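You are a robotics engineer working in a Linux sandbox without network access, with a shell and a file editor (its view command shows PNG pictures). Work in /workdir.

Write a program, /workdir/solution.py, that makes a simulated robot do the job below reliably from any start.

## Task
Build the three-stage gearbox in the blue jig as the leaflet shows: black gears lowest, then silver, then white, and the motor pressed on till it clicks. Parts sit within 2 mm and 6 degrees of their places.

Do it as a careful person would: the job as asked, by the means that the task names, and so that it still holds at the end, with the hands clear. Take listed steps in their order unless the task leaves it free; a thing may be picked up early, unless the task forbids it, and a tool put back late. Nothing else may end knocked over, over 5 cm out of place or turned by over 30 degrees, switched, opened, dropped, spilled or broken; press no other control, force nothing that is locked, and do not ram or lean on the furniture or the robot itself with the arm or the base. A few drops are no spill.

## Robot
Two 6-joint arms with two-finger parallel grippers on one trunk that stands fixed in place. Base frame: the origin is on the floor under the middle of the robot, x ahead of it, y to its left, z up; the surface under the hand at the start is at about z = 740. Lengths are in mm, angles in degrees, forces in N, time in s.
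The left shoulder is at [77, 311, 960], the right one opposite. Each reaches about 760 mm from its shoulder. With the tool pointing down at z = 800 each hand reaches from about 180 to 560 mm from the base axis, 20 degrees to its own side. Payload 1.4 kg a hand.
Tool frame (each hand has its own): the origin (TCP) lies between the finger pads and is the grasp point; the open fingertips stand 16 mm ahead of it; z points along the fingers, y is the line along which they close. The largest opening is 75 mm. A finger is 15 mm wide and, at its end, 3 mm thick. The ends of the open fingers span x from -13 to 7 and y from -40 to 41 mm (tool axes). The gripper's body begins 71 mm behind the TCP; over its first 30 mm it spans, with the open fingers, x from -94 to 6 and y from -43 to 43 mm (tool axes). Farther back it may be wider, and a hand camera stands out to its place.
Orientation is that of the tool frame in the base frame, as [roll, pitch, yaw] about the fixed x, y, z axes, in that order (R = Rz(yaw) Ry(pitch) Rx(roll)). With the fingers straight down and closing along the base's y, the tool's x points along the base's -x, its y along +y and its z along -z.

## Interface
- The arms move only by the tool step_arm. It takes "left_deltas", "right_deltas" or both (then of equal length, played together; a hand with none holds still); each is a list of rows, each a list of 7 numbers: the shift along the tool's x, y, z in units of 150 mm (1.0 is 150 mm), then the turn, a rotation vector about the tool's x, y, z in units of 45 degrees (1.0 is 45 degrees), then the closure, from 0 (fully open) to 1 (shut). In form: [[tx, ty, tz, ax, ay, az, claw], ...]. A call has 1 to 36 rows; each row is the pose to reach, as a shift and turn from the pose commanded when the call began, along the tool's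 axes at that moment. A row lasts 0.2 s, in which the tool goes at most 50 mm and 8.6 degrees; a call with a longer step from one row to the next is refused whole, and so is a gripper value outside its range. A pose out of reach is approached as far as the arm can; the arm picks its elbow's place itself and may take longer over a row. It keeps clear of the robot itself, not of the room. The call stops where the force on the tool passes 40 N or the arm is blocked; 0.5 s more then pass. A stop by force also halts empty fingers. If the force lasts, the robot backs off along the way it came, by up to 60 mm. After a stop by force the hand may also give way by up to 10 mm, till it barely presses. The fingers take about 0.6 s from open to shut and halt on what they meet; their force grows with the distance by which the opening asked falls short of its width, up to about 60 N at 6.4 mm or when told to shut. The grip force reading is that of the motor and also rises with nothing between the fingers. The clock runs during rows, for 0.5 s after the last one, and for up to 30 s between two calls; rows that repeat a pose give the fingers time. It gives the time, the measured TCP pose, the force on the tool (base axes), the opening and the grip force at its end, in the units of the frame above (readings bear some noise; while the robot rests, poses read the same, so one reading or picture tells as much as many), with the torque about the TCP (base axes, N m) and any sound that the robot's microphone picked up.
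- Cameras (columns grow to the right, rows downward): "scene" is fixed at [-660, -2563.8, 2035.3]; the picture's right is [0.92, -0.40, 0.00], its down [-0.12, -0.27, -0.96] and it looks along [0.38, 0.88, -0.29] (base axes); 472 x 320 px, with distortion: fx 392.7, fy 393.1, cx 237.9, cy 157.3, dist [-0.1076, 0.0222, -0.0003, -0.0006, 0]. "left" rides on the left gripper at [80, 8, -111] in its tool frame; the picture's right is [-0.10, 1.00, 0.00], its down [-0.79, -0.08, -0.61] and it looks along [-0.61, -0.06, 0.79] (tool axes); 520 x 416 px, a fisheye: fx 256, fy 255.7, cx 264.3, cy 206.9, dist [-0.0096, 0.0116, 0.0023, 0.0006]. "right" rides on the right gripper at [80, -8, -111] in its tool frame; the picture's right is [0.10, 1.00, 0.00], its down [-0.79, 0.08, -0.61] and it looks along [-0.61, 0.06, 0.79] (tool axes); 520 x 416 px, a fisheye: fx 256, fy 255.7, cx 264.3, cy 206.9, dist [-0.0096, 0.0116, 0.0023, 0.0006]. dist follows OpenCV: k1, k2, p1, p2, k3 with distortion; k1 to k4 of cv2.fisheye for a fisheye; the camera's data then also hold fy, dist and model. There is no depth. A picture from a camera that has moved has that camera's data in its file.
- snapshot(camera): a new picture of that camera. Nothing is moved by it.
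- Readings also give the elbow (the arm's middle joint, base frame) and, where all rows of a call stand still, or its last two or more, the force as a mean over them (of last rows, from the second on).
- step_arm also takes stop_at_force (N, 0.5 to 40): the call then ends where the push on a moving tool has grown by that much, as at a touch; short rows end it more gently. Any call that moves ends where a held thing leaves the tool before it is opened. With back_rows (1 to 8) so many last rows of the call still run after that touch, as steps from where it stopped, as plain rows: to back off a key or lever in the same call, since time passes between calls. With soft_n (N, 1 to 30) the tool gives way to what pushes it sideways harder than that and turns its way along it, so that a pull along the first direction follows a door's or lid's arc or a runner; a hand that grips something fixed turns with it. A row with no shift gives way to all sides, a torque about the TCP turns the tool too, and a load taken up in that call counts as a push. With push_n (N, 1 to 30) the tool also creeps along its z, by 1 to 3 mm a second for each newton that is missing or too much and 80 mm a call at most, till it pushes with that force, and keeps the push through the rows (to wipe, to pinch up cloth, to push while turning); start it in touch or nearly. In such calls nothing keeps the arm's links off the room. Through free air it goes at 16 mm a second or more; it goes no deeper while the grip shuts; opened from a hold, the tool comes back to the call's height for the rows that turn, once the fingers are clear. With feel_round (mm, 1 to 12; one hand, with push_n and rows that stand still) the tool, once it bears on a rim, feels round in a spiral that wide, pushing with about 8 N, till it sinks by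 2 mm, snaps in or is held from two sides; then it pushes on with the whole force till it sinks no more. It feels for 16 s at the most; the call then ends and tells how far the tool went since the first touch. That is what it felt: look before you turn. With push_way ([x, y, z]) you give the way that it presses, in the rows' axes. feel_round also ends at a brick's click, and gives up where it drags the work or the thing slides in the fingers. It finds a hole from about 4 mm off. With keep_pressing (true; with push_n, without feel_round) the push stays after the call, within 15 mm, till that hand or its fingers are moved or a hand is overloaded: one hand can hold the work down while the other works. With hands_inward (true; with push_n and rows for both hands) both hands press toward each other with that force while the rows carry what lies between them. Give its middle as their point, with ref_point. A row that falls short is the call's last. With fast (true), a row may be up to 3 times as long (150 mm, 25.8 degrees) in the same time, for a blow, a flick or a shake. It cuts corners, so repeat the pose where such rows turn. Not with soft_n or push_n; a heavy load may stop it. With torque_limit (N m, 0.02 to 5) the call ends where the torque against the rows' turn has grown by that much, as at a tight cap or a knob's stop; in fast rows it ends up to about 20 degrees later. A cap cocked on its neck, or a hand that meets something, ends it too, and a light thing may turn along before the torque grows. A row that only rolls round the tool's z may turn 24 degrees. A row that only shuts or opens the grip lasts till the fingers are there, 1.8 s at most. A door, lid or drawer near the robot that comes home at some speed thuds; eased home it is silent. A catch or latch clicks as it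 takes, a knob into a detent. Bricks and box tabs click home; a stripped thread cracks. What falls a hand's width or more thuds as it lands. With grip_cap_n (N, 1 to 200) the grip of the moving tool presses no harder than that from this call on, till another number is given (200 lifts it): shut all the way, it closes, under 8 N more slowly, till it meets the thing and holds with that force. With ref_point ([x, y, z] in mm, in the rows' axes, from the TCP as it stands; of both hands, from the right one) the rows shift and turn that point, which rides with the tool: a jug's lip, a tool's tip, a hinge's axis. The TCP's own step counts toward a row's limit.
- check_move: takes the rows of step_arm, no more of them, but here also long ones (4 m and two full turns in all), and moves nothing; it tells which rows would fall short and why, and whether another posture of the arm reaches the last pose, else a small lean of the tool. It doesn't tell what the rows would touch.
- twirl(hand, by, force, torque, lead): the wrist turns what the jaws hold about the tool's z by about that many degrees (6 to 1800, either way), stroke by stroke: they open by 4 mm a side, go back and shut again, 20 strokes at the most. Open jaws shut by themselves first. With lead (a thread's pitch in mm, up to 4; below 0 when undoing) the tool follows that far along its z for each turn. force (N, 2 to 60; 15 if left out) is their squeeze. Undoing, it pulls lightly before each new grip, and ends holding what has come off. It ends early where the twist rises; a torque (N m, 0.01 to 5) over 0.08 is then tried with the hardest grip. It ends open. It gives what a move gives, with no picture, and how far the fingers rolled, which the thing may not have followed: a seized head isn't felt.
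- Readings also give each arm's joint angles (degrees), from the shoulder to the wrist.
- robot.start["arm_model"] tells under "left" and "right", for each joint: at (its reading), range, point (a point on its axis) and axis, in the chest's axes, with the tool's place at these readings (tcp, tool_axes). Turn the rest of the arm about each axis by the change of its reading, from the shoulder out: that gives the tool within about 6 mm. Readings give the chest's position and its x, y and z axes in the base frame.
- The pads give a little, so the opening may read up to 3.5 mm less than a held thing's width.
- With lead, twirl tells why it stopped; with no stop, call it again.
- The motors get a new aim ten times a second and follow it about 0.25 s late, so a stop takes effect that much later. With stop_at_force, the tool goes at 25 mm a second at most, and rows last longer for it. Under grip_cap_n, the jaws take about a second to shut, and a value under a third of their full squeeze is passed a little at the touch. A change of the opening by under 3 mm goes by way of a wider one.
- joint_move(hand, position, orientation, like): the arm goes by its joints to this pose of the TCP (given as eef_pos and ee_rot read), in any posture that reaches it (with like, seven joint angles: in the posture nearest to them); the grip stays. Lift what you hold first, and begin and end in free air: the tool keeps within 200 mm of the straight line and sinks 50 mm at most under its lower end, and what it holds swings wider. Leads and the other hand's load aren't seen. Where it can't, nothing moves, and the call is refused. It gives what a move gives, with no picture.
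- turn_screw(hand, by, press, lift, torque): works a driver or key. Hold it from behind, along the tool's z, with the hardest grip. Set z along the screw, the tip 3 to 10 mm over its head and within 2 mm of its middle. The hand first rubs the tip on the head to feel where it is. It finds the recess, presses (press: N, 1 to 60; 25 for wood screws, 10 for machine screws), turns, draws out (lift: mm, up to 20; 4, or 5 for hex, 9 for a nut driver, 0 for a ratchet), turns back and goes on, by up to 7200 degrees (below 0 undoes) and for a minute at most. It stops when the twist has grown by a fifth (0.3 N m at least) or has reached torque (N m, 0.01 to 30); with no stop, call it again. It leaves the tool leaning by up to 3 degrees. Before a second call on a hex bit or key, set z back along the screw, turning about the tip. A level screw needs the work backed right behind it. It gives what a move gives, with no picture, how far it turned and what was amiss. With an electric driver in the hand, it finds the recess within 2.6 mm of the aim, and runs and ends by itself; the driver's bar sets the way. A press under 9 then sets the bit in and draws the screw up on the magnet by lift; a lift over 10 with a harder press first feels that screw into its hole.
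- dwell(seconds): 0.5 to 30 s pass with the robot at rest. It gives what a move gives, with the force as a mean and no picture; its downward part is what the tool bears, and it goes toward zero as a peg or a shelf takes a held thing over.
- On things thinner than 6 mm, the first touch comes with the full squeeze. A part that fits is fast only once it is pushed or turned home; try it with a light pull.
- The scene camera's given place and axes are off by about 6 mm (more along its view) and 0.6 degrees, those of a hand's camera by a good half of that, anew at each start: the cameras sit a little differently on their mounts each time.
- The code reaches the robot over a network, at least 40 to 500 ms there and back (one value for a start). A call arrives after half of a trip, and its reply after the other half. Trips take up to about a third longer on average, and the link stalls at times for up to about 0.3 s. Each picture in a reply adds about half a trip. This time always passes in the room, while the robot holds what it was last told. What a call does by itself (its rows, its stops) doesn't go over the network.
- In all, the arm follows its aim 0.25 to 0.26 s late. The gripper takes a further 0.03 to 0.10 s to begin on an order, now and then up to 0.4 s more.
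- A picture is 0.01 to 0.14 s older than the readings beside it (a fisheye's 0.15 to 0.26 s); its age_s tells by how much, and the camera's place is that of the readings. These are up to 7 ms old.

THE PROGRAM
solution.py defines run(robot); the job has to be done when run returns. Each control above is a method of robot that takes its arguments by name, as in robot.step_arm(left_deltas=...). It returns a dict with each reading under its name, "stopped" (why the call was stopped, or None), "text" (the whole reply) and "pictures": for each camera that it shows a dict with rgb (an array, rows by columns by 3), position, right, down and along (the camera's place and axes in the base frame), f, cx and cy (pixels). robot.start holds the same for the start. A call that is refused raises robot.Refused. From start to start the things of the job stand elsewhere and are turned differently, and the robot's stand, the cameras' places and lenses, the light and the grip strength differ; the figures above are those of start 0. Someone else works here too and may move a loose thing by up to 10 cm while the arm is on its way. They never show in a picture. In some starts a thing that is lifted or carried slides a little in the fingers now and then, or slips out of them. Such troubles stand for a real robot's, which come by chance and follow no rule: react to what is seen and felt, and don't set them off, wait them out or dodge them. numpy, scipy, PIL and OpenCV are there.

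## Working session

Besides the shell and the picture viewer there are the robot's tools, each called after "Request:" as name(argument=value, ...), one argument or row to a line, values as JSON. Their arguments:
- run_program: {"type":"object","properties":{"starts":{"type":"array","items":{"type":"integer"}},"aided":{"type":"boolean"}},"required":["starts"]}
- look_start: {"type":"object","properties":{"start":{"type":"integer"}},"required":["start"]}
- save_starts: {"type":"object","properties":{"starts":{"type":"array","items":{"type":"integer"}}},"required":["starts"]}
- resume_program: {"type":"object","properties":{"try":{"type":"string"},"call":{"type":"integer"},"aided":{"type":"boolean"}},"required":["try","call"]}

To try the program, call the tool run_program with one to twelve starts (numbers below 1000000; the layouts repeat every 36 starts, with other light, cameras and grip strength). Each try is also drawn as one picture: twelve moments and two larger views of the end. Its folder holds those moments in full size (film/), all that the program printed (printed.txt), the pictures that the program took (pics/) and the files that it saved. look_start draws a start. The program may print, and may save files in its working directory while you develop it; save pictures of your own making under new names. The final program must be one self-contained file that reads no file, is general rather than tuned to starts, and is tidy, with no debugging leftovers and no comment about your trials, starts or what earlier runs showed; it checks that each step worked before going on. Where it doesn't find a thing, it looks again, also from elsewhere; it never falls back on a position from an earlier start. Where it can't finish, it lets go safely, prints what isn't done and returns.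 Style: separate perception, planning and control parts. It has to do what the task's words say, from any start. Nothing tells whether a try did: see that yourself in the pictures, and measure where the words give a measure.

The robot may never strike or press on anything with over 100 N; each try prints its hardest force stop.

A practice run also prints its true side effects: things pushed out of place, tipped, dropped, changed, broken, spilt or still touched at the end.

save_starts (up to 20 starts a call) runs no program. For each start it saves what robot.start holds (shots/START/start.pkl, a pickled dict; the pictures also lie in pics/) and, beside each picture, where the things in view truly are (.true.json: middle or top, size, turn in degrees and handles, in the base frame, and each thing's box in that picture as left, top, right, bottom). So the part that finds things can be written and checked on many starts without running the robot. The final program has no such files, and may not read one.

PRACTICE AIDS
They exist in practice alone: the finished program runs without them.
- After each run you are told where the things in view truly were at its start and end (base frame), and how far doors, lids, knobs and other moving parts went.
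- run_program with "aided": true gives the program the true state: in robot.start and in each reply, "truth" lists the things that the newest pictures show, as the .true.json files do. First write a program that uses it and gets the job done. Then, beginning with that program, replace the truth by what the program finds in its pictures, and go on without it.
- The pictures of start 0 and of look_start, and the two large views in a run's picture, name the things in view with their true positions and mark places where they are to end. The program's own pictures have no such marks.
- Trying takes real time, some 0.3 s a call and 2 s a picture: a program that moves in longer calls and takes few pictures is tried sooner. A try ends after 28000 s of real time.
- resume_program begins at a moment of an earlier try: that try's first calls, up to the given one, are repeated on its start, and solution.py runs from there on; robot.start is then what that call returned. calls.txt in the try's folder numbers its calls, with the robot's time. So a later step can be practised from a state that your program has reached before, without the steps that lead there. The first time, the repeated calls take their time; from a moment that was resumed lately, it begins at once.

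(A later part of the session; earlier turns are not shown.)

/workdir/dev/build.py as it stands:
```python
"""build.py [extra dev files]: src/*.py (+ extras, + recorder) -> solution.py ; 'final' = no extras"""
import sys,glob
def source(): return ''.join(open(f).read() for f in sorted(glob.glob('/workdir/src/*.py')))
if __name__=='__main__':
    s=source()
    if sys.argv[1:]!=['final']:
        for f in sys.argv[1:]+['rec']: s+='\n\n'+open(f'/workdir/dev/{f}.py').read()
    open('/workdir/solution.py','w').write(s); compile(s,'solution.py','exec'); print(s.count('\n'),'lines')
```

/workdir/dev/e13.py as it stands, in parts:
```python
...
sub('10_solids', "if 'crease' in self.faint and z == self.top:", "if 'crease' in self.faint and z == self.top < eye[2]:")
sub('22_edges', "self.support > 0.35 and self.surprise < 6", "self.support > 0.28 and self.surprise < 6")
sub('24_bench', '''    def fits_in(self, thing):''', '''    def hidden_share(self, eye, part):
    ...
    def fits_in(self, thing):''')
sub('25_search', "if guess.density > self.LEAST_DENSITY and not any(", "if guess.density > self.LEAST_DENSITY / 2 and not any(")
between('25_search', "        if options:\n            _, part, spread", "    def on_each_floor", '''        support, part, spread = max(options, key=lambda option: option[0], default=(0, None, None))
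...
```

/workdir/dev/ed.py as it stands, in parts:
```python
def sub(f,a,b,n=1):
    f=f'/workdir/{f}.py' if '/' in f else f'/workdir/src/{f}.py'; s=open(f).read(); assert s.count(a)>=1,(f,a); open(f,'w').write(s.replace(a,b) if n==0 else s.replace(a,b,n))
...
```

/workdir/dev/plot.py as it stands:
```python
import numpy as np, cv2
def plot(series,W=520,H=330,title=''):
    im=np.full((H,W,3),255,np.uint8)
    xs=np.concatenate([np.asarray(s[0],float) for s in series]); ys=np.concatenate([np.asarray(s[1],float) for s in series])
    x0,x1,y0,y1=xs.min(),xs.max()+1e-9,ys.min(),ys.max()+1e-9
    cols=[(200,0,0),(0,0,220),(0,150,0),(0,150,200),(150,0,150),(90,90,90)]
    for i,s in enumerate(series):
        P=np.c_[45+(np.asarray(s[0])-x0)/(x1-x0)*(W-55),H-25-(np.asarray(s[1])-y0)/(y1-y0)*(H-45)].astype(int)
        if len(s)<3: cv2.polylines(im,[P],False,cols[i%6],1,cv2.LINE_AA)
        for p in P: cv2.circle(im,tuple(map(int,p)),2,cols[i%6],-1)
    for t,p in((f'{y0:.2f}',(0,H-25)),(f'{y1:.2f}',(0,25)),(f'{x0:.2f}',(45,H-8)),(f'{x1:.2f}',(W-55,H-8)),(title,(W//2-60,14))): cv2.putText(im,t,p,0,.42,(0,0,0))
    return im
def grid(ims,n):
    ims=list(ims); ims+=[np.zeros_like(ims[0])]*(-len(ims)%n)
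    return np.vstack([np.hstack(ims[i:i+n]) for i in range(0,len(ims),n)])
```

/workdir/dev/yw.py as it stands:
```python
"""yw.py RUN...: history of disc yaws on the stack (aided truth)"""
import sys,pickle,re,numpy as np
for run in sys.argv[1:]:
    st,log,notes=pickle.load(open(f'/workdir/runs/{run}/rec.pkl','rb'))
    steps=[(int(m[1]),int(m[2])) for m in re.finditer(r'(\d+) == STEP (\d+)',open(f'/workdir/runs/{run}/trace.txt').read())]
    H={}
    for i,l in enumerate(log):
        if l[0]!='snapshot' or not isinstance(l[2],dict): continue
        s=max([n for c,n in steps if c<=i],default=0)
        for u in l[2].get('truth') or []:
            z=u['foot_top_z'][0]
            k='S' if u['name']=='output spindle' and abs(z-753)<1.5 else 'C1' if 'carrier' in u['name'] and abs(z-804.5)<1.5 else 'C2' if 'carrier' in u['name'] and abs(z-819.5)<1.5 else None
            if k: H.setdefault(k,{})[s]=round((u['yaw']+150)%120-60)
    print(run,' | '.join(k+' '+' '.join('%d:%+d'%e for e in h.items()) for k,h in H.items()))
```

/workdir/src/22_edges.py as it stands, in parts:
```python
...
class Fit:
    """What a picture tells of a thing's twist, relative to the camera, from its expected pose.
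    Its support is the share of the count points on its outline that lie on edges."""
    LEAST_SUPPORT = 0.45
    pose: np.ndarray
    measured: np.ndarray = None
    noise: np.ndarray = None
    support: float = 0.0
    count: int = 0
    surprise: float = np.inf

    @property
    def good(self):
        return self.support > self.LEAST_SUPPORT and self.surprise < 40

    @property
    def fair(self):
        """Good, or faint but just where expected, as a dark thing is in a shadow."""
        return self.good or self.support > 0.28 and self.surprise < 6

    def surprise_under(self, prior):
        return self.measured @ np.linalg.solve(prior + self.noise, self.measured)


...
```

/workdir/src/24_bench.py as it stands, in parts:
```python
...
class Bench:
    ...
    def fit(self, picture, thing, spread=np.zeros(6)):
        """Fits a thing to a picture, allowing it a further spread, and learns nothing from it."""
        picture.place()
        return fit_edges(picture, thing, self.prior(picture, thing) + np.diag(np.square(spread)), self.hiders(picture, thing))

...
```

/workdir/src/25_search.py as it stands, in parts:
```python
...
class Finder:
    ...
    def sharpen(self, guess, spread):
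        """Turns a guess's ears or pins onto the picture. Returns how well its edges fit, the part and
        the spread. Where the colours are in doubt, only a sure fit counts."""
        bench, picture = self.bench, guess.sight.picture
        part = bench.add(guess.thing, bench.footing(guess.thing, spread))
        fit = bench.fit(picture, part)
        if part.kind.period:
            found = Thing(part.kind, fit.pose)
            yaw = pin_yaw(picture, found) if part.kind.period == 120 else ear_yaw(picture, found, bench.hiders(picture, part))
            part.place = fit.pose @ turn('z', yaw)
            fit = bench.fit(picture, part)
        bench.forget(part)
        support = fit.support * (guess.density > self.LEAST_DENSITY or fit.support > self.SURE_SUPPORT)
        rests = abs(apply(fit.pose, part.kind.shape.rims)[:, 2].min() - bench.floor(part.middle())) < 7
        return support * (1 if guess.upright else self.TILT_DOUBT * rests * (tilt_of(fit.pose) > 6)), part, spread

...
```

```bash
cd /workdir/dev && python3 - <<'EOF'
from ed import *
sub('25_search',"""        support = fit.support * (guess.density > self.LEAST_DENSITY or fit.support > self.SURE_SUPPORT)
""","""        support = fit.support * (fit.surprise < Fit.MOST_SURPRISE and (guess.density > self.LEAST_DENSITY or fit.support > self.SURE_SUPPORT))
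""")
sub('22_edges',"    LEAST_SUPPORT = 0.45\n","    LEAST_SUPPORT, MOST_SURPRISE = 0.45, 40\n")
sub('22_edges',"self.surprise < 40","self.surprise < self.MOST_SURPRISE")
EOF
cat ed.py lib.py | head -40; cd /workdir; python3 dev/build.py tr; cd dev; timeout 500 python3 i4.py 033_start125 033_start118 033_start128 033_start127 | cut -c1-200
```

```text
def sub(f,a,b,n=1):
    f=f'/workdir/{f}.py' if '/' in f else f'/workdir/src/{f}.py'; s=open(f).read(); assert s.count(a)>=1,(f,a); open(f,'w').write(s.replace(a,b) if n==0 else s.replace(a,b,n))
def between(f,a,b,new):
    f=f'/workdir/{f}.py' if '/' in f else f'/workdir/src/{f}.py'; s=open(f).read(); i=s.index(a); j=s.index(b,i+1) if b else len(s); open(f,'w').write(s[:i]+new+s[j:])
import os; os.environ['OMP_NUM_THREADS']=os.environ['OPENBLAS_NUM_THREADS']='1'
import sys,glob,pickle,time,json; sys.path.insert(0,'/workdir/dev')
for _f in sorted(glob.glob('/workdir/src/*.py')): exec(compile(open(_f).read(),_f,'exec'))
from plot import grid,plot
np.set_printoptions(precision=2,suppress=True,linewidth=200)
def mkpic(data,sen,play,opening):
    p=Picture(data,sen,opening); p.q=data['q']; p.play=play; p.place(); return p
def load(run,start=None):
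    st,log,notes=pickle.load(open(f'/workdir/runs/{run}/rec.pkl','rb'))
    st0=load_start(start) if start else st; arms={n:Arm(FakeStart(st0),n,Belief()) for n in('right','left')}; last=dict(left=st,right=st)
    for l in log:
        if isinstance(l[2],dict):
            for n in arms:
                if n+'_eef_pos' in l[2]: last[n]=l[2]
            for n,p in (l[2].get('pictures') or {}).items():
                p['rgb']=cv2.imdecode(p['rgb'],1)
                if n in arms: arms[n].read(last[n]); p['q']=arms[n].q
    return st,log,notes
def bgr(p,gamma=.75): return np.ascontiguousarray((255*(np.asarray(p)[...,::-1]/255.)**gamma).astype(np.uint8))
class FakeStart:
    def __init__(s,st): s.start=st
def setup(run):
    st,log,notes=load(run); B=Belief(); arms={n:Arm(FakeStart(st),n,B) for n in('right','left')}
    pics=[]
    for n in notes:
        rep=log[n[2]][2]; p=mkpic(rep['pictures'][n[1]],arms[n[1]].sensor,n[3],n[4]); p.tag=n[0]; p.name=n[1]; p.truth=rep.get('truth'); pics.append(p)
    return B,arms,pics
def draw(p,things,sc=3,half=75,gamma=.75,text='',others=None,c=None):
    uv=np.vstack([visible_edges(p,t,[o for o in (others or things) if o is not t])[0] for t in things])
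    if c is None: c=p.project(apply(things[0].pose,things[0].kind.shape.middle))
    c=np.clip(np.array(c).astype(int),half,[520-half,416-half]); x0,y0=c-half
    im=cv2.resize(bgr(p.rgb[y0:y0+2*half,x0:x0+2*half],gamma),None,fx=sc,fy=sc,interpolation=cv2.INTER_CUBIC)
    for u in ((uv-[x0,y0]+.5)*sc-.5): cv2.circle(im,(int(round(u[0])),int(round(u[1]))),1 if sc>2.5 else 0,(0,0,255),-1)
    im=np.ascontiguousarray(im[::-1,::-1]); cv2.putText(im,text,(3,16),0,.5,(0,255,255),1); return im
RUNS=['011_start0','011_start1','011_start5']+[f'012_start{s}' for s in(2,3,4,7,10,14,16,17,18,20,22)]
def ready(run):
2646 lines
033_start118 77 cover NONE d54 t0; 305 carrier t33/31 d2
033_start125 77 cover t61/62 d2; 102 cover t61/61 d2; 114 cover t62/62 d2; 127 cover t17/18 d3; 217 cover t17/18 d3
033_start127 
033_start128 593 carrier NONE d97 t2; 600 carrier NONE d258 t0; 664 carrier NONE d306 t2; 677 carrier NONE d371 t0; 732 carrier NONE d93 t2; 739 carrier NONE d257 t0; 794 carrier NONE d86 t2; 804 carr
```

Request:
run_program(
  starts=[148,151,153,157,165,167,149,158,159,161,163,164],
  aided=true,
)

```text
start 148: the program ran to its end; ended at 1308 s after 711 calls; force stops 0; side effects: none; picture: runs/034_start148/film.png
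truly, at the start (base frame, mm): gear cover middle [270.0, 187.0, 759.0], turned 53.0 degrees; ball bearing middle [691.0, -268.0, 744.0], turned -140.0 degrees; output spindle middle [533.0, 30.0, 770.0], turned -135.0 degrees; black planet gear middle [552.0, 250.0, 745.0], turned 40.0 degrees; black planet gear middle [483.0, 143.0, 745.0], turned 112.0 degrees; black planet gear middle [522.0, -85.0, 749.0], turned -1.0 degrees; black ring gear middle [254.0, 35.0, 752.0], turned -118.0 degrees; planet carrier middle [401.0, 363.0, 758.0], turned -173.0 degrees; silver planet gear middle [330.0, -74.0, 745.0], turned 129.0 degrees; silver planet gear middle [254.0, -300.0, 745.0], turned 118.0 degrees; silver planet gear middle [510.0, -127.0, 749.0], turned -144.0 degrees; silver ring gear middle [348.0, -344.0, 750.0], turned 157.0 degrees; planet carrier middle [508.0, 342.0, 758.0], turned 11.0 degrees; white planet gear middle [631.0, -321.0, 745.0], turned -1.0 degrees; white planet gear middle [323.0, -214.0, 745.0], turned -180.0 degrees; white planet gear middle [349.0, -28.0, 745.0], turned 35.0 degrees
truly, at the end (base frame, mm): gear cover middle [425.0, 50.0, 781.0], turned 90.0 degrees; black ring gear middle [425.0, 50.0, 808.0], turned -90.0 degrees; silver ring gear middle [424.0, 51.0, 824.0], turned -90.0 degrees; white planet gear middle [418.0, 65.0, 839.0], turned 70.0 degrees; white ring gear middle [424.0, 51.0, 839.0], turned -90.0 degrees; geared motor middle [424.0, 51.0, 874.0], turned 90.0 degrees
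The white planet 2 is tried again: the fingers did not close on it.
The gearbox is built.
calls 711 pics 120 real 1866 cpu 65

start 151: the program ran to its end; ended at 1444 s after 853 calls; force stops 0; side effects: none; picture: runs/034_start151/film.png
truly, at the start (base frame, mm): gear cover middle [561.0, 211.0, 765.0], turned 64.0 degrees; ball bearing middle [623.0, -102.0, 744.0], turned 49.0 degrees; output spindle middle [693.0, 361.0, 770.0], turned -23.0 degrees; black planet gear middle [505.0, 50.0, 745.0], turned -111.0 degrees; black planet gear middle [496.0, -415.0, 745.0], turned -140.0 degrees; black planet gear middle [571.0, -329.0, 749.0], turned -105.0 degrees; black ring gear middle [401.0, -203.0, 752.0], turned 85.0 degrees; planet carrier middle [456.0, 416.0, 752.0], turned 13.0 degrees; silver planet gear middle [452.0, -433.0, 745.0], turned 61.0 degrees; silver planet gear middle [605.0, -408.0, 745.0], turned 121.0 degrees; silver planet gear middle [613.0, -58.0, 745.0], turned 23.0 degrees; silver ring gear middle [650.0, -501.0, 750.0], turned -151.0 degrees; planet carrier middle [373.0, 202.0, 752.0], turned 39.0 degrees; white planet gear middle [662.0, -20.0, 745.0], turned -86.0 degrees; white planet gear middle [385.0, -16.0, 745.0], turned 139.0 degrees; white planet gear middle [662.0, -408.0, 745.0], turned -53.0 degrees
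truly, at the end (base frame, mm): gear cover middle [525.0, -50.0, 781.0], turned 90.0 degrees; output spindle middle [525.0, -51.0, 783.0], turned 144.0 degrees; black planet gear middle [541.0, -53.0, 809.0], turned -148.0 degrees; black planet gear middle [519.0, -36.0, 809.0], turned -105.0 degrees; black planet gear middle [516.0, -64.0, 809.0], turned -52.0 degrees; black ring gear middle [525.0, -51.0, 808.0], turned 90.0 degrees; planet carrier middle [525.0, -50.0, 817.0], turned -90.0 degrees; silver planet gear middle [541.0, -50.0, 824.0], turned 161.0 degrees; silver ring gear middle [525.0, -51.0, 824.0], turned -90.0 degrees; white planet gear middle [516.0, -65.0, 839.0], turned -106.0 degrees; white planet gear middle [540.0, -52.0, 839.0], turned 129.0 degrees; white ring gear middle [524.0, -51.0, 839.0], turned 89.0 degrees; geared motor middle [524.0, -51.0, 874.0], turned 89.0 degrees
The spindle is tried again: stopped in row 10 (left hand): the held thing left the tool; the commanded pose is now the measured one.
The gearbox is built.
calls 853 pics 142 real 2220 cpu 69

start 153: the program ran to its end; ended at 1480 s after 832 calls; force stops 0; side effects: none; picture: runs/034_start153/film.png
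truly, at the start (base frame, mm): gear cover middle [315.0, 226.0, 759.0], turned 55.0 degrees; ball bearing middle [537.0, -434.0, 744.0], turned 60.0 degrees; output spindle middle [339.0, 37.0, 770.0], turned -29.0 degrees; black planet gear middle [471.0, -280.0, 749.0], turned 128.0 degrees; black planet gear middle [488.0, -386.0, 745.0], turned 115.0 degrees; black ring gear middle [329.0, -496.0, 752.0], turned 24.0 degrees; planet carrier middle [564.0, 26.0, 752.0], turned 162.0 degrees; silver planet gear middle [427.0, -483.0, 745.0], turned -160.0 degrees; silver planet gear middle [317.0, -202.0, 745.0], turned -83.0 degrees; silver ring gear middle [472.0, -561.0, 750.0], turned -16.0 degrees; planet carrier middle [297.0, 117.0, 752.0], turned -61.0 degrees; white planet gear middle [561.0, -386.0, 745.0], turned 69.0 degrees; white planet gear middle [615.0, -88.0, 745.0], turned 60.0 degrees; white planet gear middle [538.0, -82.0, 745.0], turned 150.0 degrees; white ring gear middle [357.0, -357.0, 750.0], turned 87.0 degrees; geared motor middle [698.0, 207.0, 778.0], turned -124.0 degrees
truly, at the end (base frame, mm): gear cover middle [475.0, -50.0, 781.0], turned 90.0 degrees; output spindle middle [475.0, -50.0, 783.0], turned -91.0 degrees; black planet gear middle [467.0, -35.0, 809.0], turned 161.0 degrees; black ring gear middle [475.0, -50.0, 808.0], turned 90.0 degrees; planet carrier middle [564.0, 26.0, 752.0], turned 162.0 degrees; silver planet gear middle [468.0, -63.0, 824.0], turned -88.0 degrees; silver planet gear middle [489.0, -47.0, 824.0], turned -60.0 degrees; silver planet gear middle [464.0, -37.0, 824.0], turned -86.0 degrees; silver ring gear middle [376.0, -35.0, 750.0], turned 63.0 degrees; planet carrier middle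 [474.0, -49.0, 817.0], turned -83.0 degrees; white planet gear middle [561.0, -386.0, 745.0], turned 69.0 degrees; white planet gear middle [615.0, -88.0, 745.0], turned 60.0 degrees; white planet gear middle [538.0, -82.0, 745.0], turned 150.0 degrees; white ring gear middle [357.0, -357.0, 750.0], turned 87.0 degrees
The silver ring is tried again: stopped in row 19 (right hand): the held thing left the tool; the commanded pose is now the measured one.
The silver ring has not gone home.
The silver ring has not gone home.
The silver ring has not gone home.
The silver ring has not gone home.
The silver ring has not gone home.
The silver ring has not gone home.
The silver ring has not gone home.
The silver ring is tried again: stopped in row 8 (left hand): the held thing left the tool; the commanded pose is now the measured one.
The silver ring has not gone home.
Not finished: the silver ring could not be fitted. Still to fit: silver ring, carrier for the white stage, white planet 1, white planet 2, white planet 3, white ring, motor
calls 832 pics 159 real 2207 cpu 75

start 157: the program ran to its end; ended at 1279 s after 674 calls; force stops 0; side effects: none; picture: runs/034_start157/film.png
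truly, at the start (base frame, mm): gear cover middle [471.0, 131.0, 759.0], turned -50.0 degrees; ball bearing middle [245.0, -85.0, 744.0], turned 6.0 degrees; output spindle middle [289.0, -16.0, 770.0], turned -141.0 degrees; black planet gear middle [502.0, -239.0, 749.0], turned 79.0 degrees; black planet gear middle [358.0, -227.0, 745.0], turned 121.0 degrees; black planet gear middle [497.0, -382.0, 745.0], turned -148.0 degrees; black ring gear middle [350.0, -157.0, 752.0], turned -81.0 degrees; planet carrier middle [448.0, 280.0, 758.0], turned -21.0 degrees; silver planet gear middle [601.0, -120.0, 745.0], turned -18.0 degrees; silver planet gear middle [375.0, -43.0, 745.0], turned 69.0 degrees; silver planet gear middle [470.0, -139.0, 749.0], turned -173.0 degrees; silver ring gear middle [392.0, -436.0, 750.0], turned -88.0 degrees; planet carrier middle [576.0, 138.0, 752.0], turned -49.0 degrees; white planet gear middle [650.0, -212.0, 745.0], turned -128.0 degrees; white planet gear middle [475.0, -297.0, 745.0], turned 156.0 degrees; white planet gear middle [525.0, 55.0, 745.0], turned -72.0 degrees
truly, at the end (base frame, mm): gear cover middle [425.0, 50.0, 781.0], turned -90.0 degrees; black ring gear middle [425.0, 49.0, 808.0], turned -90.0 degrees; silver ring gear middle [424.0, 50.0, 824.0], turned -90.0 degrees; white ring gear middle [424.0, 50.0, 839.0], turned -90.0 degrees; geared motor middle [424.0, 50.0, 874.0], turned 90.0 degrees
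The carrier for the white stage is tried again: the fingers do not get down beside it.
The gearbox is built.
calls 674 pics 118 real 1878 cpu 62

start 165: the program ran to its end; ended at 1146 s after 614 calls; force stops 0; side effects: none; picture: runs/034_start165/film.png
truly, at the start (base frame, mm): gear cover middle [258.0, 97.0, 759.0], turned 109.0 degrees; ball bearing middle [353.0, -432.0, 744.0], turned 111.0 degrees; output spindle middle [406.0, 44.0, 776.0], turned -168.0 degrees; black planet gear middle [523.0, -139.0, 745.0], turned -2.0 degrees; black planet gear middle [455.0, -65.0, 745.0], turned -31.0 degrees; black planet gear middle [594.0, -93.0, 745.0], turned 110.0 degrees; black ring gear middle [309.0, -129.0, 752.0], turned 65.0 degrees; planet carrier middle [519.0, 1.0, 758.0], turned 116.0 degrees; silver planet gear middle [363.0, -340.0, 745.0], turned 57.0 degrees; silver planet gear middle [365.0, -375.0, 745.0], turned -85.0 degrees; silver planet gear middle [497.0, -293.0, 749.0], turned -180.0 degrees; silver ring gear middle [539.0, -562.0, 750.0], turned 149.0 degrees; planet carrier middle [391.0, 298.0, 752.0], turned 42.0 degrees; white planet gear middle [543.0, -175.0, 745.0], turned 31.0 degrees; white planet gear middle [236.0, -497.0, 745.0], turned 115.0 degrees; white planet gear middle [457.0, -434.0, 749.0], turned 53.0 degrees
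truly, at the end (base frame, mm): gear cover middle [424.0, -150.0, 781.0], turned 90.0 degrees; black ring gear middle [424.0, -150.0, 808.0], turned 90.0 degrees; silver planet gear middle [417.0, -137.0, 824.0], turned -41.0 degrees; silver planet gear middle [441.0, -150.0, 824.0], turned 119.0 degrees; silver ring gear middle [424.0, -151.0, 824.0], turned -90.0 degrees; planet carrier middle [425.0, -151.0, 832.0], turned -91.0 degrees; white planet gear middle [416.0, -165.0, 839.0], turned 48.0 degrees; white ring gear middle [423.0, -151.0, 840.0], turned 90.0 degrees; geared motor middle [423.0, -151.0, 874.0], turned -90.0 degrees; gear tray middle [507.0, -381.0, 746.0], turned -101.0 degrees
The gearbox is built.
calls 614 pics 118 real 1795 cpu 63

start 167: the program ran to its end; ended at 1123 s after 672 calls; force stops 0; side effects: none; picture: runs/034_start167/film.png
truly, at the start (base frame, mm): gear cover middle [267.0, -137.0, 759.0], turned 57.0 degrees; ball bearing middle [514.0, -546.0, 744.0], turned -146.0 degrees; output spindle middle [585.0, 11.0, 770.0], turned 113.0 degrees; black planet gear middle [404.0, -10.0, 751.0], turned -27.0 degrees; black planet gear middle [372.0, -368.0, 745.0], turned -70.0 degrees; black planet gear middle [354.0, -304.0, 745.0], turned 69.0 degrees; black ring gear middle [553.0, -186.0, 752.0], turned 48.0 degrees; planet carrier middle [654.0, 161.0, 752.0], turned 177.0 degrees; silver planet gear middle [270.0, -278.0, 745.0], turned 10.0 degrees; silver planet gear middle [578.0, -495.0, 745.0], turned 139.0 degrees; silver planet gear middle [480.0, -672.0, 745.0], turned 12.0 degrees; silver ring gear middle [346.0, -545.0, 750.0], turned 146.0 degrees; planet carrier middle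 [329.0, -44.0, 752.0], turned 157.0 degrees; white planet gear middle [335.0, -224.0, 745.0], turned -175.0 degrees; white planet gear middle [421.0, -649.0, 745.0], turned 62.0 degrees; white planet gear middle [329.0, -419.0, 745.0], turned 71.0 degrees
truly, at the end (base frame, mm): gear cover middle [425.0, -150.0, 781.0], turned 90.0 degrees; black ring gear middle [425.0, -150.0, 808.0], turned 89.0 degrees; planet carrier middle [426.0, -150.0, 832.0], turned 151.0 degrees; silver ring gear middle [425.0, -150.0, 824.0], turned -91.0 degrees; planet carrier middle [426.0, -149.0, 817.0], turned 150.0 degrees; white planet gear middle [441.0, -150.0, 839.0], turned -121.0 degrees; white planet gear middle [418.0, -164.0, 839.0], turned 117.0 degrees; white planet gear middle [418.0, -137.0, 839.0], turned 122.0 degrees; white ring gear middle [424.0, -151.0, 839.0], turned 89.0 degrees; geared motor middle [424.0, -151.0, 874.0], turned -91.0 degrees; gear tray middle [485.0, -365.0, 746.0], turned -90.0 degrees
The gearbox is built.
calls 672 pics 130 real 1734 cpu 63

start 149: the program ran to its end; ended at 1754 s after 1067 calls; force stops 0; side effects: none; picture: runs/034_start149/film.png
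truly, at the start (base frame, mm): gear cover middle [615.0, 67.0, 765.0], turned -109.0 degrees; ball bearing middle [593.0, -476.0, 744.0], turned 33.0 degrees; output spindle middle [356.0, 219.0, 770.0], turned -62.0 degrees; black planet gear middle [462.0, -360.0, 745.0], turned 109.0 degrees; black planet gear middle [451.0, -180.0, 745.0], turned -169.0 degrees; black planet gear middle [420.0, -224.0, 745.0], turned -96.0 degrees; black ring gear middle [359.0, -243.0, 752.0], turned -81.0 degrees; planet carrier middle [609.0, -88.0, 752.0], turned -165.0 degrees; silver planet gear middle [348.0, -89.0, 745.0], turned -125.0 degrees; silver planet gear middle [775.0, -325.0, 745.0], turned -130.0 degrees; silver planet gear middle [428.0, -12.0, 745.0], turned -157.0 degrees; silver ring gear middle [478.0, -589.0, 750.0], turned -153.0 degrees; planet carrier middle [413.0, 344.0, 752.0], turned 38.0 degrees; white planet gear middle [560.0, -261.0, 749.0], turned -122.0 degrees; white planet gear middle [485.0, -14.0, 745.0], turned 51.0 degrees; white ring gear middle [488.0, -432.0, 750.0], turned 4.0 degrees
truly, at the end (base frame, mm): gear cover middle [525.0, -101.0, 781.0], turned -90.0 degrees; black ring gear middle [524.0, -101.0, 808.0], turned -90.0 degrees; silver ring gear middle [524.0, -100.0, 824.0], turned -90.0 degrees; white ring gear middle [523.0, -100.0, 839.0], turned 90.0 degrees; geared motor middle [523.0, -100.0, 874.0], turned 90.0 degrees
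The silver planet 1 is tried again: stopped in row 8 (right hand): the held thing left the tool; the commanded pose is now the measured one.
The silver planet 1 is tried again: a move fell short.
The silver planet 1 is tried again: stopped in row 19 (right hand): the arm was blocked; the commanded pose is now the measured one.
The silver planet 3 is tried again: the fingers did not close on it.
The motor is tried again: a move fell short.
The gearbox is built.
calls 1067 pics 176 real 2710 cpu 110

start 158: the program ran to its end; ended at 1595 s after 798 calls; force stops 0; side effects: none; picture: runs/034_start158/film.png
truly, at the start (base frame, mm): gear cover middle [391.0, -92.0, 759.0], turned 180.0 degrees; ball bearing middle [455.0, -546.0, 744.0], turned -111.0 degrees; output spindle middle [310.0, 154.0, 770.0], turned -158.0 degrees; black planet gear middle [648.0, -420.0, 745.0], turned 30.0 degrees; black planet gear middle [529.0, -591.0, 745.0], turned -5.0 degrees; black ring gear middle [337.0, 5.0, 752.0], turned 80.0 degrees; planet carrier middle [292.0, -149.0, 752.0], turned -147.0 degrees; silver planet gear middle [557.0, -70.0, 745.0], turned 16.0 degrees; silver planet gear middle [681.0, -596.0, 745.0], turned 117.0 degrees; silver ring gear middle [312.0, -521.0, 750.0], turned -88.0 degrees; planet carrier middle [476.0, -38.0, 752.0], turned -70.0 degrees; white planet gear middle [435.0, -246.0, 745.0], turned -21.0 degrees; white planet gear middle [541.0, -235.0, 745.0], turned 7.0 degrees; white planet gear middle [389.0, -326.0, 749.0], turned 1.0 degrees; white ring gear middle [277.0, -354.0, 750.0], turned 69.0 degrees; geared motor middle [659.0, 172.0, 778.0], turned -46.0 degrees
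truly, at the end (base frame, mm): gear cover middle [474.0, -150.0, 781.0], turned 90.0 degrees; black ring gear middle [474.0, -150.0, 808.0], turned 90.0 degrees; planet carrier middle [474.0, -149.0, 832.0], turned 148.0 degrees; silver ring gear middle [474.0, -150.0, 824.0], turned -90.0 degrees; white planet gear middle [466.0, -134.0, 839.0], turned 29.0 degrees; white planet gear middle [490.0, -149.0, 839.0], turned 15.0 degrees; white planet gear middle [465.0, -162.0, 839.0], turned -86.0 degrees; white ring gear middle [473.0, -149.0, 839.0], turned 90.0 degrees; geared motor middle [473.0, -149.0, 874.0], turned -90.0 degrees; gear tray middle [463.0, -387.0, 746.0], turned -86.0 degrees
The white planet 1 is tried again: the fingers do not get down to the floor.
The white planet 3 is tried again: the fingers do not get down to the floor.
The white planet 3 is tried again: the fingers do not get down to the floor.
The white planet 3 is tried again: the fingers do not get down to the floor.
The white planet 3 is tried again: the fingers do not get down to the floor.
The white planet 3 is tried again: the fingers do not get down to the floor.
The white planet 3 is tried again: it is not under the hand.
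The white planet 3 is tried again: the fingers do not get down to the floor.
The gearbox is built.
calls 798 pics 151 real 2206 cpu 78

start 159: the program ran to its end; ended at 1098 s after 646 calls; force stops 0; side effects: none; picture: runs/034_start159/film.png
truly, at the start (base frame, mm): gear cover middle [549.0, 167.0, 765.0], turned 34.0 degrees; ball bearing middle [546.0, -362.0, 744.0], turned 120.0 degrees; output spindle middle [303.0, -60.0, 770.0], turned 175.0 degrees; black planet gear middle [597.0, -61.0, 745.0], turned 85.0 degrees; black planet gear middle [459.0, -166.0, 749.0], turned -167.0 degrees; black planet gear middle [544.0, -299.0, 749.0], turned 156.0 degrees; black ring gear middle [589.0, 37.0, 752.0], turned 36.0 degrees; planet carrier middle [333.0, 155.0, 752.0], turned -161.0 degrees; silver planet gear middle [354.0, -228.0, 745.0], turned 85.0 degrees; silver planet gear middle [504.0, -399.0, 745.0], turned -12.0 degrees; silver planet gear middle [380.0, -275.0, 745.0], turned -60.0 degrees; silver ring gear middle [362.0, -396.0, 750.0], turned 103.0 degrees; planet carrier middle [550.0, 399.0, 752.0], turned 28.0 degrees; white planet gear middle [317.0, -228.0, 745.0], turned 48.0 degrees; white planet gear middle [318.0, 57.0, 745.0], turned -3.0 degrees; white planet gear middle [375.0, 71.0, 745.0], turned -120.0 degrees
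truly, at the end (base frame, mm): gear cover middle [474.0, 0.0, 781.0], turned -90.0 degrees; black ring gear middle [474.0, 0.0, 808.0], turned 90.0 degrees; silver ring gear middle [474.0, 0.0, 824.0], turned 90.0 degrees; planet carrier middle [475.0, 0.0, 832.0], turned 28.0 degrees; white planet gear middle [467.0, 14.0, 839.0], turned 57.0 degrees; white planet gear middle [466.0, -13.0, 839.0], turned -122.0 degrees; white ring gear middle [474.0, 0.0, 839.0], turned 90.0 degrees; geared motor middle [474.0, 0.0, 874.0], turned 90.0 degrees
The gearbox is built.
calls 646 pics 115 real 1679 cpu 58

start 161: the program ran to its end; ended at 1234 s after 683 calls; force stops 0; side effects: none; picture: runs/034_start161/film.png
truly, at the start (base frame, mm): gear cover middle [605.0, 273.0, 762.0], turned 108.0 degrees; ball bearing middle [292.0, -322.0, 744.0], turned -118.0 degrees; output spindle middle [668.0, 320.0, 770.0], turned -165.0 degrees; black planet gear middle [556.0, -372.0, 745.0], turned -155.0 degrees; black planet gear middle [291.0, -45.0, 745.0], turned -139.0 degrees; black planet gear middle [690.0, -266.0, 745.0], turned -83.0 degrees; black ring gear middle [338.0, 37.0, 752.0], turned 149.0 degrees; planet carrier middle [465.0, 428.0, 758.0], turned -34.0 degrees; silver planet gear middle [347.0, 137.0, 745.0], turned 126.0 degrees; silver planet gear middle [488.0, -80.0, 749.0], turned 84.0 degrees; silver planet gear middle [475.0, -380.0, 745.0], turned -32.0 degrees; silver ring gear middle [369.0, -163.0, 750.0], turned -68.0 degrees; planet carrier middle [363.0, 433.0, 752.0], turned 7.0 degrees; white planet gear middle [418.0, 23.0, 745.0], turned 142.0 degrees; white planet gear middle [600.0, -29.0, 745.0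], turned 100.0 degrees; white planet gear middle [552.0, -135.0, 749.0], turned -136.0 degrees
truly, at the end (base frame, mm): gear cover middle [475.0, 50.0, 781.0], turned 90.0 degrees; black ring gear middle [474.0, 50.0, 808.0], turned 90.0 degrees; silver ring gear middle [474.0, 50.0, 824.0], turned -90.0 degrees; planet carrier middle [474.0, 50.0, 832.0], turned -89.0 degrees; white planet gear middle [466.0, 64.0, 839.0], turned 110.0 degrees; white planet gear middle [467.0, 36.0, 839.0], turned 115.0 degrees; white ring gear middle [474.0, 50.0, 839.0], turned -90.0 degrees; geared motor middle [474.0, 50.0, 874.0], turned 90.0 degrees
The gearbox is built.
calls 683 pics 123 real 1878 cpu 72

start 163: the program ran to its end; ended at 2102 s after 931 calls; force stops 0; side effects: none; picture: runs/034_start163/film.png
truly, at the start (base frame, mm): gear cover middle [490.0, -66.0, 759.0], turned -124.0 degrees; ball bearing middle [610.0, -444.0, 744.0], turned -12.0 degrees; output spindle middle [323.0, 118.0, 776.0], turned -149.0 degrees; black planet gear middle [195.0, -73.0, 745.0], turned -54.0 degrees; black planet gear middle [395.0, -358.0, 749.0], turned 163.0 degrees; black planet gear middle [265.0, -488.0, 745.0], turned -135.0 degrees; black ring gear middle [402.0, -483.0, 752.0], turned -179.0 degrees; planet carrier middle [398.0, 3.0, 752.0], turned 30.0 degrees; silver planet gear middle [524.0, -177.0, 745.0], turned -7.0 degrees; silver planet gear middle [682.0, -332.0, 745.0], turned 154.0 degrees; silver planet gear middle [307.0, -229.0, 745.0], turned -33.0 degrees; silver ring gear middle [369.0, -609.0, 750.0], turned 32.0 degrees; planet carrier middle [267.0, 208.0, 752.0], turned 161.0 degrees; white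 planet gear middle [266.0, -99.0, 745.0], turned -164.0 degrees; white planet gear middle [226.0, -161.0, 745.0], turned -16.0 degrees; white planet gear middle [471.0, -246.0, 749.0], turned 165.0 degrees
truly, at the end (base frame, mm): gear cover middle [375.0, -100.0, 781.0], turned -90.0 degrees; output spindle middle [375.0, -100.0, 783.0], turned 149.0 degrees; black planet gear middle [195.0, -73.0, 745.0], turned -54.0 degrees; black planet gear middle [368.0, -86.0, 809.0], turned -153.0 degrees; black planet gear middle [391.0, -100.0, 809.0], turned -38.0 degrees; black ring gear middle [402.0, -483.0, 752.0], turned -179.0 degrees; planet carrier middle [398.0, 3.0, 752.0], turned 30.0 degrees; silver planet gear middle [524.0, -177.0, 745.0], turned -7.0 degrees; silver planet gear middle [682.0, -332.0, 745.0], turned 154.0 degrees; silver planet gear middle [307.0, -229.0, 745.0], turned -33.0 degrees; silver ring gear middle [369.0, -609.0, 750.0], turned 32.0 degrees; planet carrier middle [267.0, 208.0, 752.0], turned 161.0 degrees; white planet gear middle [266.0, -99.0, 745.0], turned -164.0 degrees; white planet gear middle [226.0, -161.0, 745.0], turned -16.0 degrees; white planet gear middle [471.0, -246.0, 749.0], turned 165.0 degrees; white ring gear middle [271.0, -336.0, 750.0], turned -74.0 degrees
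The black planet 3 is tried again: a move fell short.
The black planet 3 is tried again: it could not be taken.
The black planet 3 is tried again: it could not be taken.
The black planet 3 is tried again: it could not be taken.
The black planet 3 is tried again: it could not be taken.
[commands[-1] - lead], direction)
    ~~~~~~~~~^^^^^^^^^^^^^^^^^^^^^^^^^^^^^^^^^^^^^^^^^^^^^^^^^^^^^^^^^^^^^^^^^^^^
  File "solution.py", line 2515, in <lambda>
    f = getattr(cls, name); setattr(cls, name, lambda *a, **k: g(f, *a, **k))
                                                               ~^^^^^^^^^^^^
  File "solution.py", line 2572, in _
    try: f(a, *r, **k)
         ~^^^^^^^^^^^^
  File "solution.py", line 1804, in send
    reply = self.call('step_arm', **{self.name + '_deltas': deltas})
  File "solution.py", line 2515, in <lambda>
    f = getattr(cls, name); setattr(cls, name, lambda *a, **k: g(f, *a, **k))
                                                               ~^^^^^^^^^^^^
  File "solution.py", line 2528, in _
    if r.get('clock', 0) > CAP: raise TimeoutError('clock cap')
                                ^^^^^^^^^^^^^^^^^^^^^^^^^^^^^^^
TimeoutError: clock cap

calls 931 pics 254 real 2616 cpu 189

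start 164: the program ran to its end; ended at 1062 s after 630 calls; force stops 0; side effects: none; picture: runs/034_start164/film.png
truly, at the start (base frame, mm): gear cover middle [530.0, 69.0, 759.0], turned -1.0 degrees; ball bearing middle [545.0, -448.0, 744.0], turned 129.0 degrees; output spindle middle [551.0, 171.0, 770.0], turned -16.0 degrees; black planet gear middle [633.0, -143.0, 745.0], turned 148.0 degrees; black planet gear middle [376.0, -259.0, 745.0], turned 1.0 degrees; black planet gear middle [646.0, -251.0, 745.0], turned -132.0 degrees; black ring gear middle [337.0, -82.0, 752.0], turned -83.0 degrees; planet carrier middle [360.0, 15.0, 752.0], turned -91.0 degrees; silver planet gear middle [447.0, -39.0, 745.0], turned 11.0 degrees; silver planet gear middle [431.0, -326.0, 745.0], turned -14.0 degrees; silver planet gear middle [575.0, -218.0, 745.0], turned -35.0 degrees; silver ring gear middle [236.0, -86.0, 750.0], turned -67.0 degrees; planet carrier middle [301.0, 458.0, 752.0], turned -165.0 degrees; white planet gear middle [253.0, -241.0, 745.0], turned 99.0 degrees; white planet gear middle [309.0, -7.0, 745.0], turned -164.0 degrees; white planet gear middle [418.0, -403.0, 745.0], turned 162.0 degrees
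truly, at the end (base frame, mm): gear cover middle [425.0, 49.0, 781.0], turned -90.0 degrees; black ring gear middle [425.0, 49.0, 808.0], turned -90.0 degrees; silver ring gear middle [424.0, 49.0, 824.0], turned -90.0 degrees; white planet gear middle [418.0, 63.0, 839.0], turned 157.0 degrees; white ring gear middle [424.0, 49.0, 839.0], turned -90.0 degrees; geared motor middle [424.0, 49.0, 874.0], turned 90.0 degrees
The gearbox is built.
calls 630 pics 113 real 1698 cpu 61
```

```bash
cd /workdir && cp -r src dev/src_run034 && grep -n "STEP\|PRINT" runs/034_start153/trace.txt | cut -c1-150 | tail -18; python3 dev/yw.py 034_start153
```

```text
189: 261 == STEP 7 black ring clock 451 cpu 24 []
219: 289 == STEP 8 carrier for the silver stage clock 500 cpu 26 []
248: 319 == STEP 9 silver planet 1 clock 548 cpu 29 []
280: 353 == STEP 10 silver planet 2 clock 602 cpu 31 []
315: 382 == STEP 11 silver planet 3 clock 648 cpu 33 []
353: 412 == STEP 12 silver ring clock 701 cpu 36 []
367: 423  PRINT The silver ring is tried again: stopped in row 19 (right hand): the held thing left the tool; the commanded pose is now the measured o
413: 515  PRINT The silver ring has not gone home.
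451: 558  PRINT The silver ring has not gone home.
489: 599  PRINT The silver ring has not gone home.
540: 662  PRINT The silver ring has not gone home.
578: 702  PRINT The silver ring has not gone home.
617: 750  PRINT The silver ring has not gone home.
668: 805  PRINT The silver ring has not gone home.
679: 819  PRINT The silver ring is tried again: stopped in row 8 (left hand): the held thing left the tool; the commanded pose is now the measured one
695: 831  PRINT The silver ring has not gone home.
696: 831  PRINT Not finished: the silver ring could not be fitted. Still to fit: silver ring, carrier for the white stage, white planet 1, white plane
697: 832  PRINT calls 832 pics 159 real 2207 cpu 75
034_start153 S 3:-4 4:+0 5:+0 6:-1 7:-1 8:-1 9:-1 10:-1 11:-1 12:-1 | C1 8:-2 9:-1 10:+1 11:+1 12:+7
```

```bash
cd /workdir && awk '/STEP 6 /,0' runs/034_start163/trace.txt | cut -c1-210 | head -60
```

```text
 228 == STEP 6 black planet 3 clock 445 cpu 26 []
 228   plan planet 0.29 [ 683.2 -330.9  740. ] yaw 0.0 tilt 0.0 right pitch 36 cost 106.3  RAKE
 231      see inspect planet 0.86/0  [ 681.1 -330.5  740. ] yaw 0.0 tilt 0.0 TRUE si [682.0, -332.0] z740 yaw 154 tilt 0
 231   plan planet 0.30 [ 306.9 -230.6  740. ] yaw 0.0 tilt 0.0 right pitch 8 cost 0.5  
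 232   STOP [ 16.09 -25.11 120.36  74.79  -0.4   -0.3 ] an, tilt: [-19.2, 66.0] | 
 232  PRINT The black planet 3 is tried again: a move fell short.
 232  RECOVER {'regrip': True} False
 233     grip 29.0 -> 29.4 [ 210.66 -256.95  930.22]
 242   plan planet 0.37 [ 523.4 -174.1  740. ] yaw 0.0 tilt 0.0 right pitch 22 cost 1.8  
 245      see inspect planet 0.87/1  [ 523.3 -176.3  740. ] yaw -0.0 tilt 0.0 TRUE si [524.0, -177.0] z740 yaw -7 tilt 0
 245   plan planet 0.46 [413.6 -50.1 749.1] yaw 0.0 tilt 0.0 right pitch 0 cost 1.3  
 248      see inspect planet 0.46/2  [419.8 -47.9 757.3] yaw 1.1 tilt 90.2 TRUE bl [391.0, -100.0] z804 yaw -38 tilt 0
 248   plan planet 0.16 [419.8 -47.9 757.3] yaw 1.1 tilt 90.2 right pitch 6 cost 100.0  RAKE
 254   GONE planet [415.21 -48.85 757.32] TRUE bl [391.0, -100.0] z804 yaw -38 tilt 0
 254   plan planet 0.65 [425.5 217.1 746. ] yaw 0.0 tilt 0.0 left pitch 15 cost 100.0  RAKE
 258      see inspect planet 0.66/3  [425.9 217.2 746. ] yaw -0.0 tilt 0.0 TRUE bl [368.0, -86.0] z804 yaw -153 tilt 0
 258   plan planet -0.87 [425.9 217.2 746. ] yaw -0.0 tilt 0.0 left pitch 15 cost 100.0  RAKE
 261      see inspect planet 0.29/12 BAD [418.7 239.6 746. ] yaw 0.0 tilt 0.0 TRUE bl [368.0, -86.0] z804 yaw -153 tilt 0
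 270   GONE planet [425.9  217.16 750.72] TRUE bl [368.0, -86.0] z804 yaw -153 tilt 0
 270   plan planet 0.76 [ 469.3 -247.9  744. ] yaw 0.0 tilt 0.0 right pitch 8 cost 14.5  
 274      see inspect planet 0.98/1  [ 471.5 -246.6  744. ] yaw -0.0 tilt 0.0 TRUE wh [471.0, -246.0] z744 yaw 165 tilt 0
 274   plan planet 0.98 [403.5 200.7 746. ] yaw 0.0 tilt 0.0 left pitch 0 cost 100.1  RAKE
 278      see inspect planet 0.75/3  [431.2 217.3 754.2] yaw -178.6 tilt 88.0 TRUE bl [368.0, -86.0] z804 yaw -153 tilt 0
 278   plan planet -1.01 [431.2 217.3 754.2] yaw -178.6 tilt 88.0 left pitch 6 cost 100.0  RAKE
 281      see inspect planet 0.31/10 BAD [420.3 241.1 754.2] yaw -178.8 tilt 90.0 TRUE bl [368.0, -86.0] z804 yaw -153 tilt 0
 287   GONE planet [426.47 217.2  754.38] TRUE bl [368.0, -86.0] z804 yaw -153 tilt 0
 287   plan planet 0.73 [387.  184.7 754.2] yaw 150.0 tilt 90.0 right pitch 51 cost 104.0  RAKE
 291      see inspect planet 0.34/1 BAD [390.9 190.5 754.2] yaw 150.0 tilt 90.0 TRUE wh [266.0, -99.0] z740 yaw -164 tilt 0
 298   GONE planet [382.96 187.1  754.2 ] TRUE wh [266.0, -99.0] z740 yaw -164 tilt 0
 298   plan planet -1.49 [262.1 224.6 748.2] yaw 90.0 tilt 90.0 right pitch 24 cost 100.0  RAKE
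 302      see inspect planet 0.49/6  [284.2 236.3 754.1] yaw 10.0 tilt 90.2 TRUE bl [195.0, -73.0] z740 yaw -54 tilt 0
 302   plan planet 1.02 [270.9 -98.9 740. ] yaw 0.0 tilt 0.0 right pitch 8 cost 0.6  
 305      see inspect planet 0.83/1  [267.4 -98.5 740. ] yaw 0.0 tilt 0.0 TRUE wh [266.0, -99.0] z740 yaw -164 tilt 0
 305   plan planet 1.13 [ 227.5 -159.2  740. ] yaw 0.0 tilt 0.0 right pitch 10 cost 1.0  
 308      see inspect planet 0.93/2  [ 227.3 -160.4  740. ] yaw -0.0 tilt 0.0 TRUE wh [226.0, -161.0] z740 yaw -16 tilt 0
 308   plan planet 1.13 [405.3 194.  754.2] yaw 90.0 tilt 90.0 right pitch 30 cost 111.1  RAKE
 311      see inspect planet 0.56/22  [418.2 204.8 754.9] yaw 45.9 tilt 89.2 TRUE wh [266.0, -99.0] z740 yaw -164 tilt 0
 311   plan planet 0.66 [418.2 204.8 754.9] yaw 45.9 tilt 89.2 left pitch 0 cost 100.0  RAKE
 315      see inspect planet 0.69/2  [428.1 214.4 754.2] yaw 133.6 tilt 88.7 TRUE bl [368.0, -86.0] z804 yaw -153 tilt 0
 315   plan planet -0.64 [428.1 214.4 754.2] yaw 133.6 tilt 88.7 left pitch 9 cost 100.0  RAKE
 316     grip 0.0 -> 0.1 [424.01 212.18 818.13]
 318      settle 0.21 in 1 [ 1.71  0.17 -0.06  0.09 -0.29 -0.13] [-0.15  0.12 -0.04  0.11  0.1   0.69]
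 319     dip 17.9 -> 13.3 [420.73 220.91 775.89] lack 0.20
 322     grip 75.0 -> 75.0 [435.99 207.86 825.2 ]
 328   plan planet 0.98 [403.5 194.1 754.2] yaw 90.0 tilt 90.0 right pitch 27 cost 110.2  RAKE
 332      see inspect planet 0.60/17  [417.5 202.9 754.8] yaw 57.2 tilt 89.3 TRUE wh [266.0, -99.0] z740 yaw -164 tilt 0
 332   plan planet -0.29 [417.5 202.9 754.8] yaw 57.2 tilt 89.3 left pitch 0 cost 100.0  RAKE
 335     grip 0.0 -> 0.1 [427.36 209.51 822.57]
 336      settle 1.14 in 0 [ 1.09  0.29 -0.05  0.06 -0.17  0.1 ] [ 1.09  0.29 -0.05  0.06 -0.17  0.1 ]
 337     dip 18.0 -> 14.0 [424.14 212.19 775.06] lack 0.20
 340     grip 75.0 -> 74.7 [408.8  172.2  821.07]
 349   plan planet 1.03 [403.  193.4 754.2] yaw 90.0 tilt 90.0 right pitch 27 cost 108.7  RAKE
 353      see inspect planet 0.47/15  [417.8 202.2 754.7] yaw 93.2 tilt 89.6 TRUE bl [368.0, -86.0] z804 yaw -153 tilt 0
 353   plan planet -0.28 [417.8 202.2 754.7] yaw 93.2 tilt 89.6 left pitch 0 cost 100.0  RAKE
 356     grip 0.0 -> 0.2 [419.22 210.43 820.29]
 357      settle 1.26 in 0 [ 1.29  0.52  0.39  0.12 -0.2  -0.08] [ 1.29  0.52  0.39  0.12 -0.2  -0.08]
 358     dip 17.6 -> 13.7 [419.36 211.4  774.96] lack 0.20
 361     grip 75.0 -> 75.4 [424.51 169.04 820.92]
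 364   plan planet 0.00 [335.9 -38.  749.1] yaw 0.0 tilt 0.0 right pitch 8 cost 0.8  
 377   GONE planet [335.89 -38.02 753.8 ] TRUE bl [368.0, -86.0] z804 yaw -153 tilt 0
```

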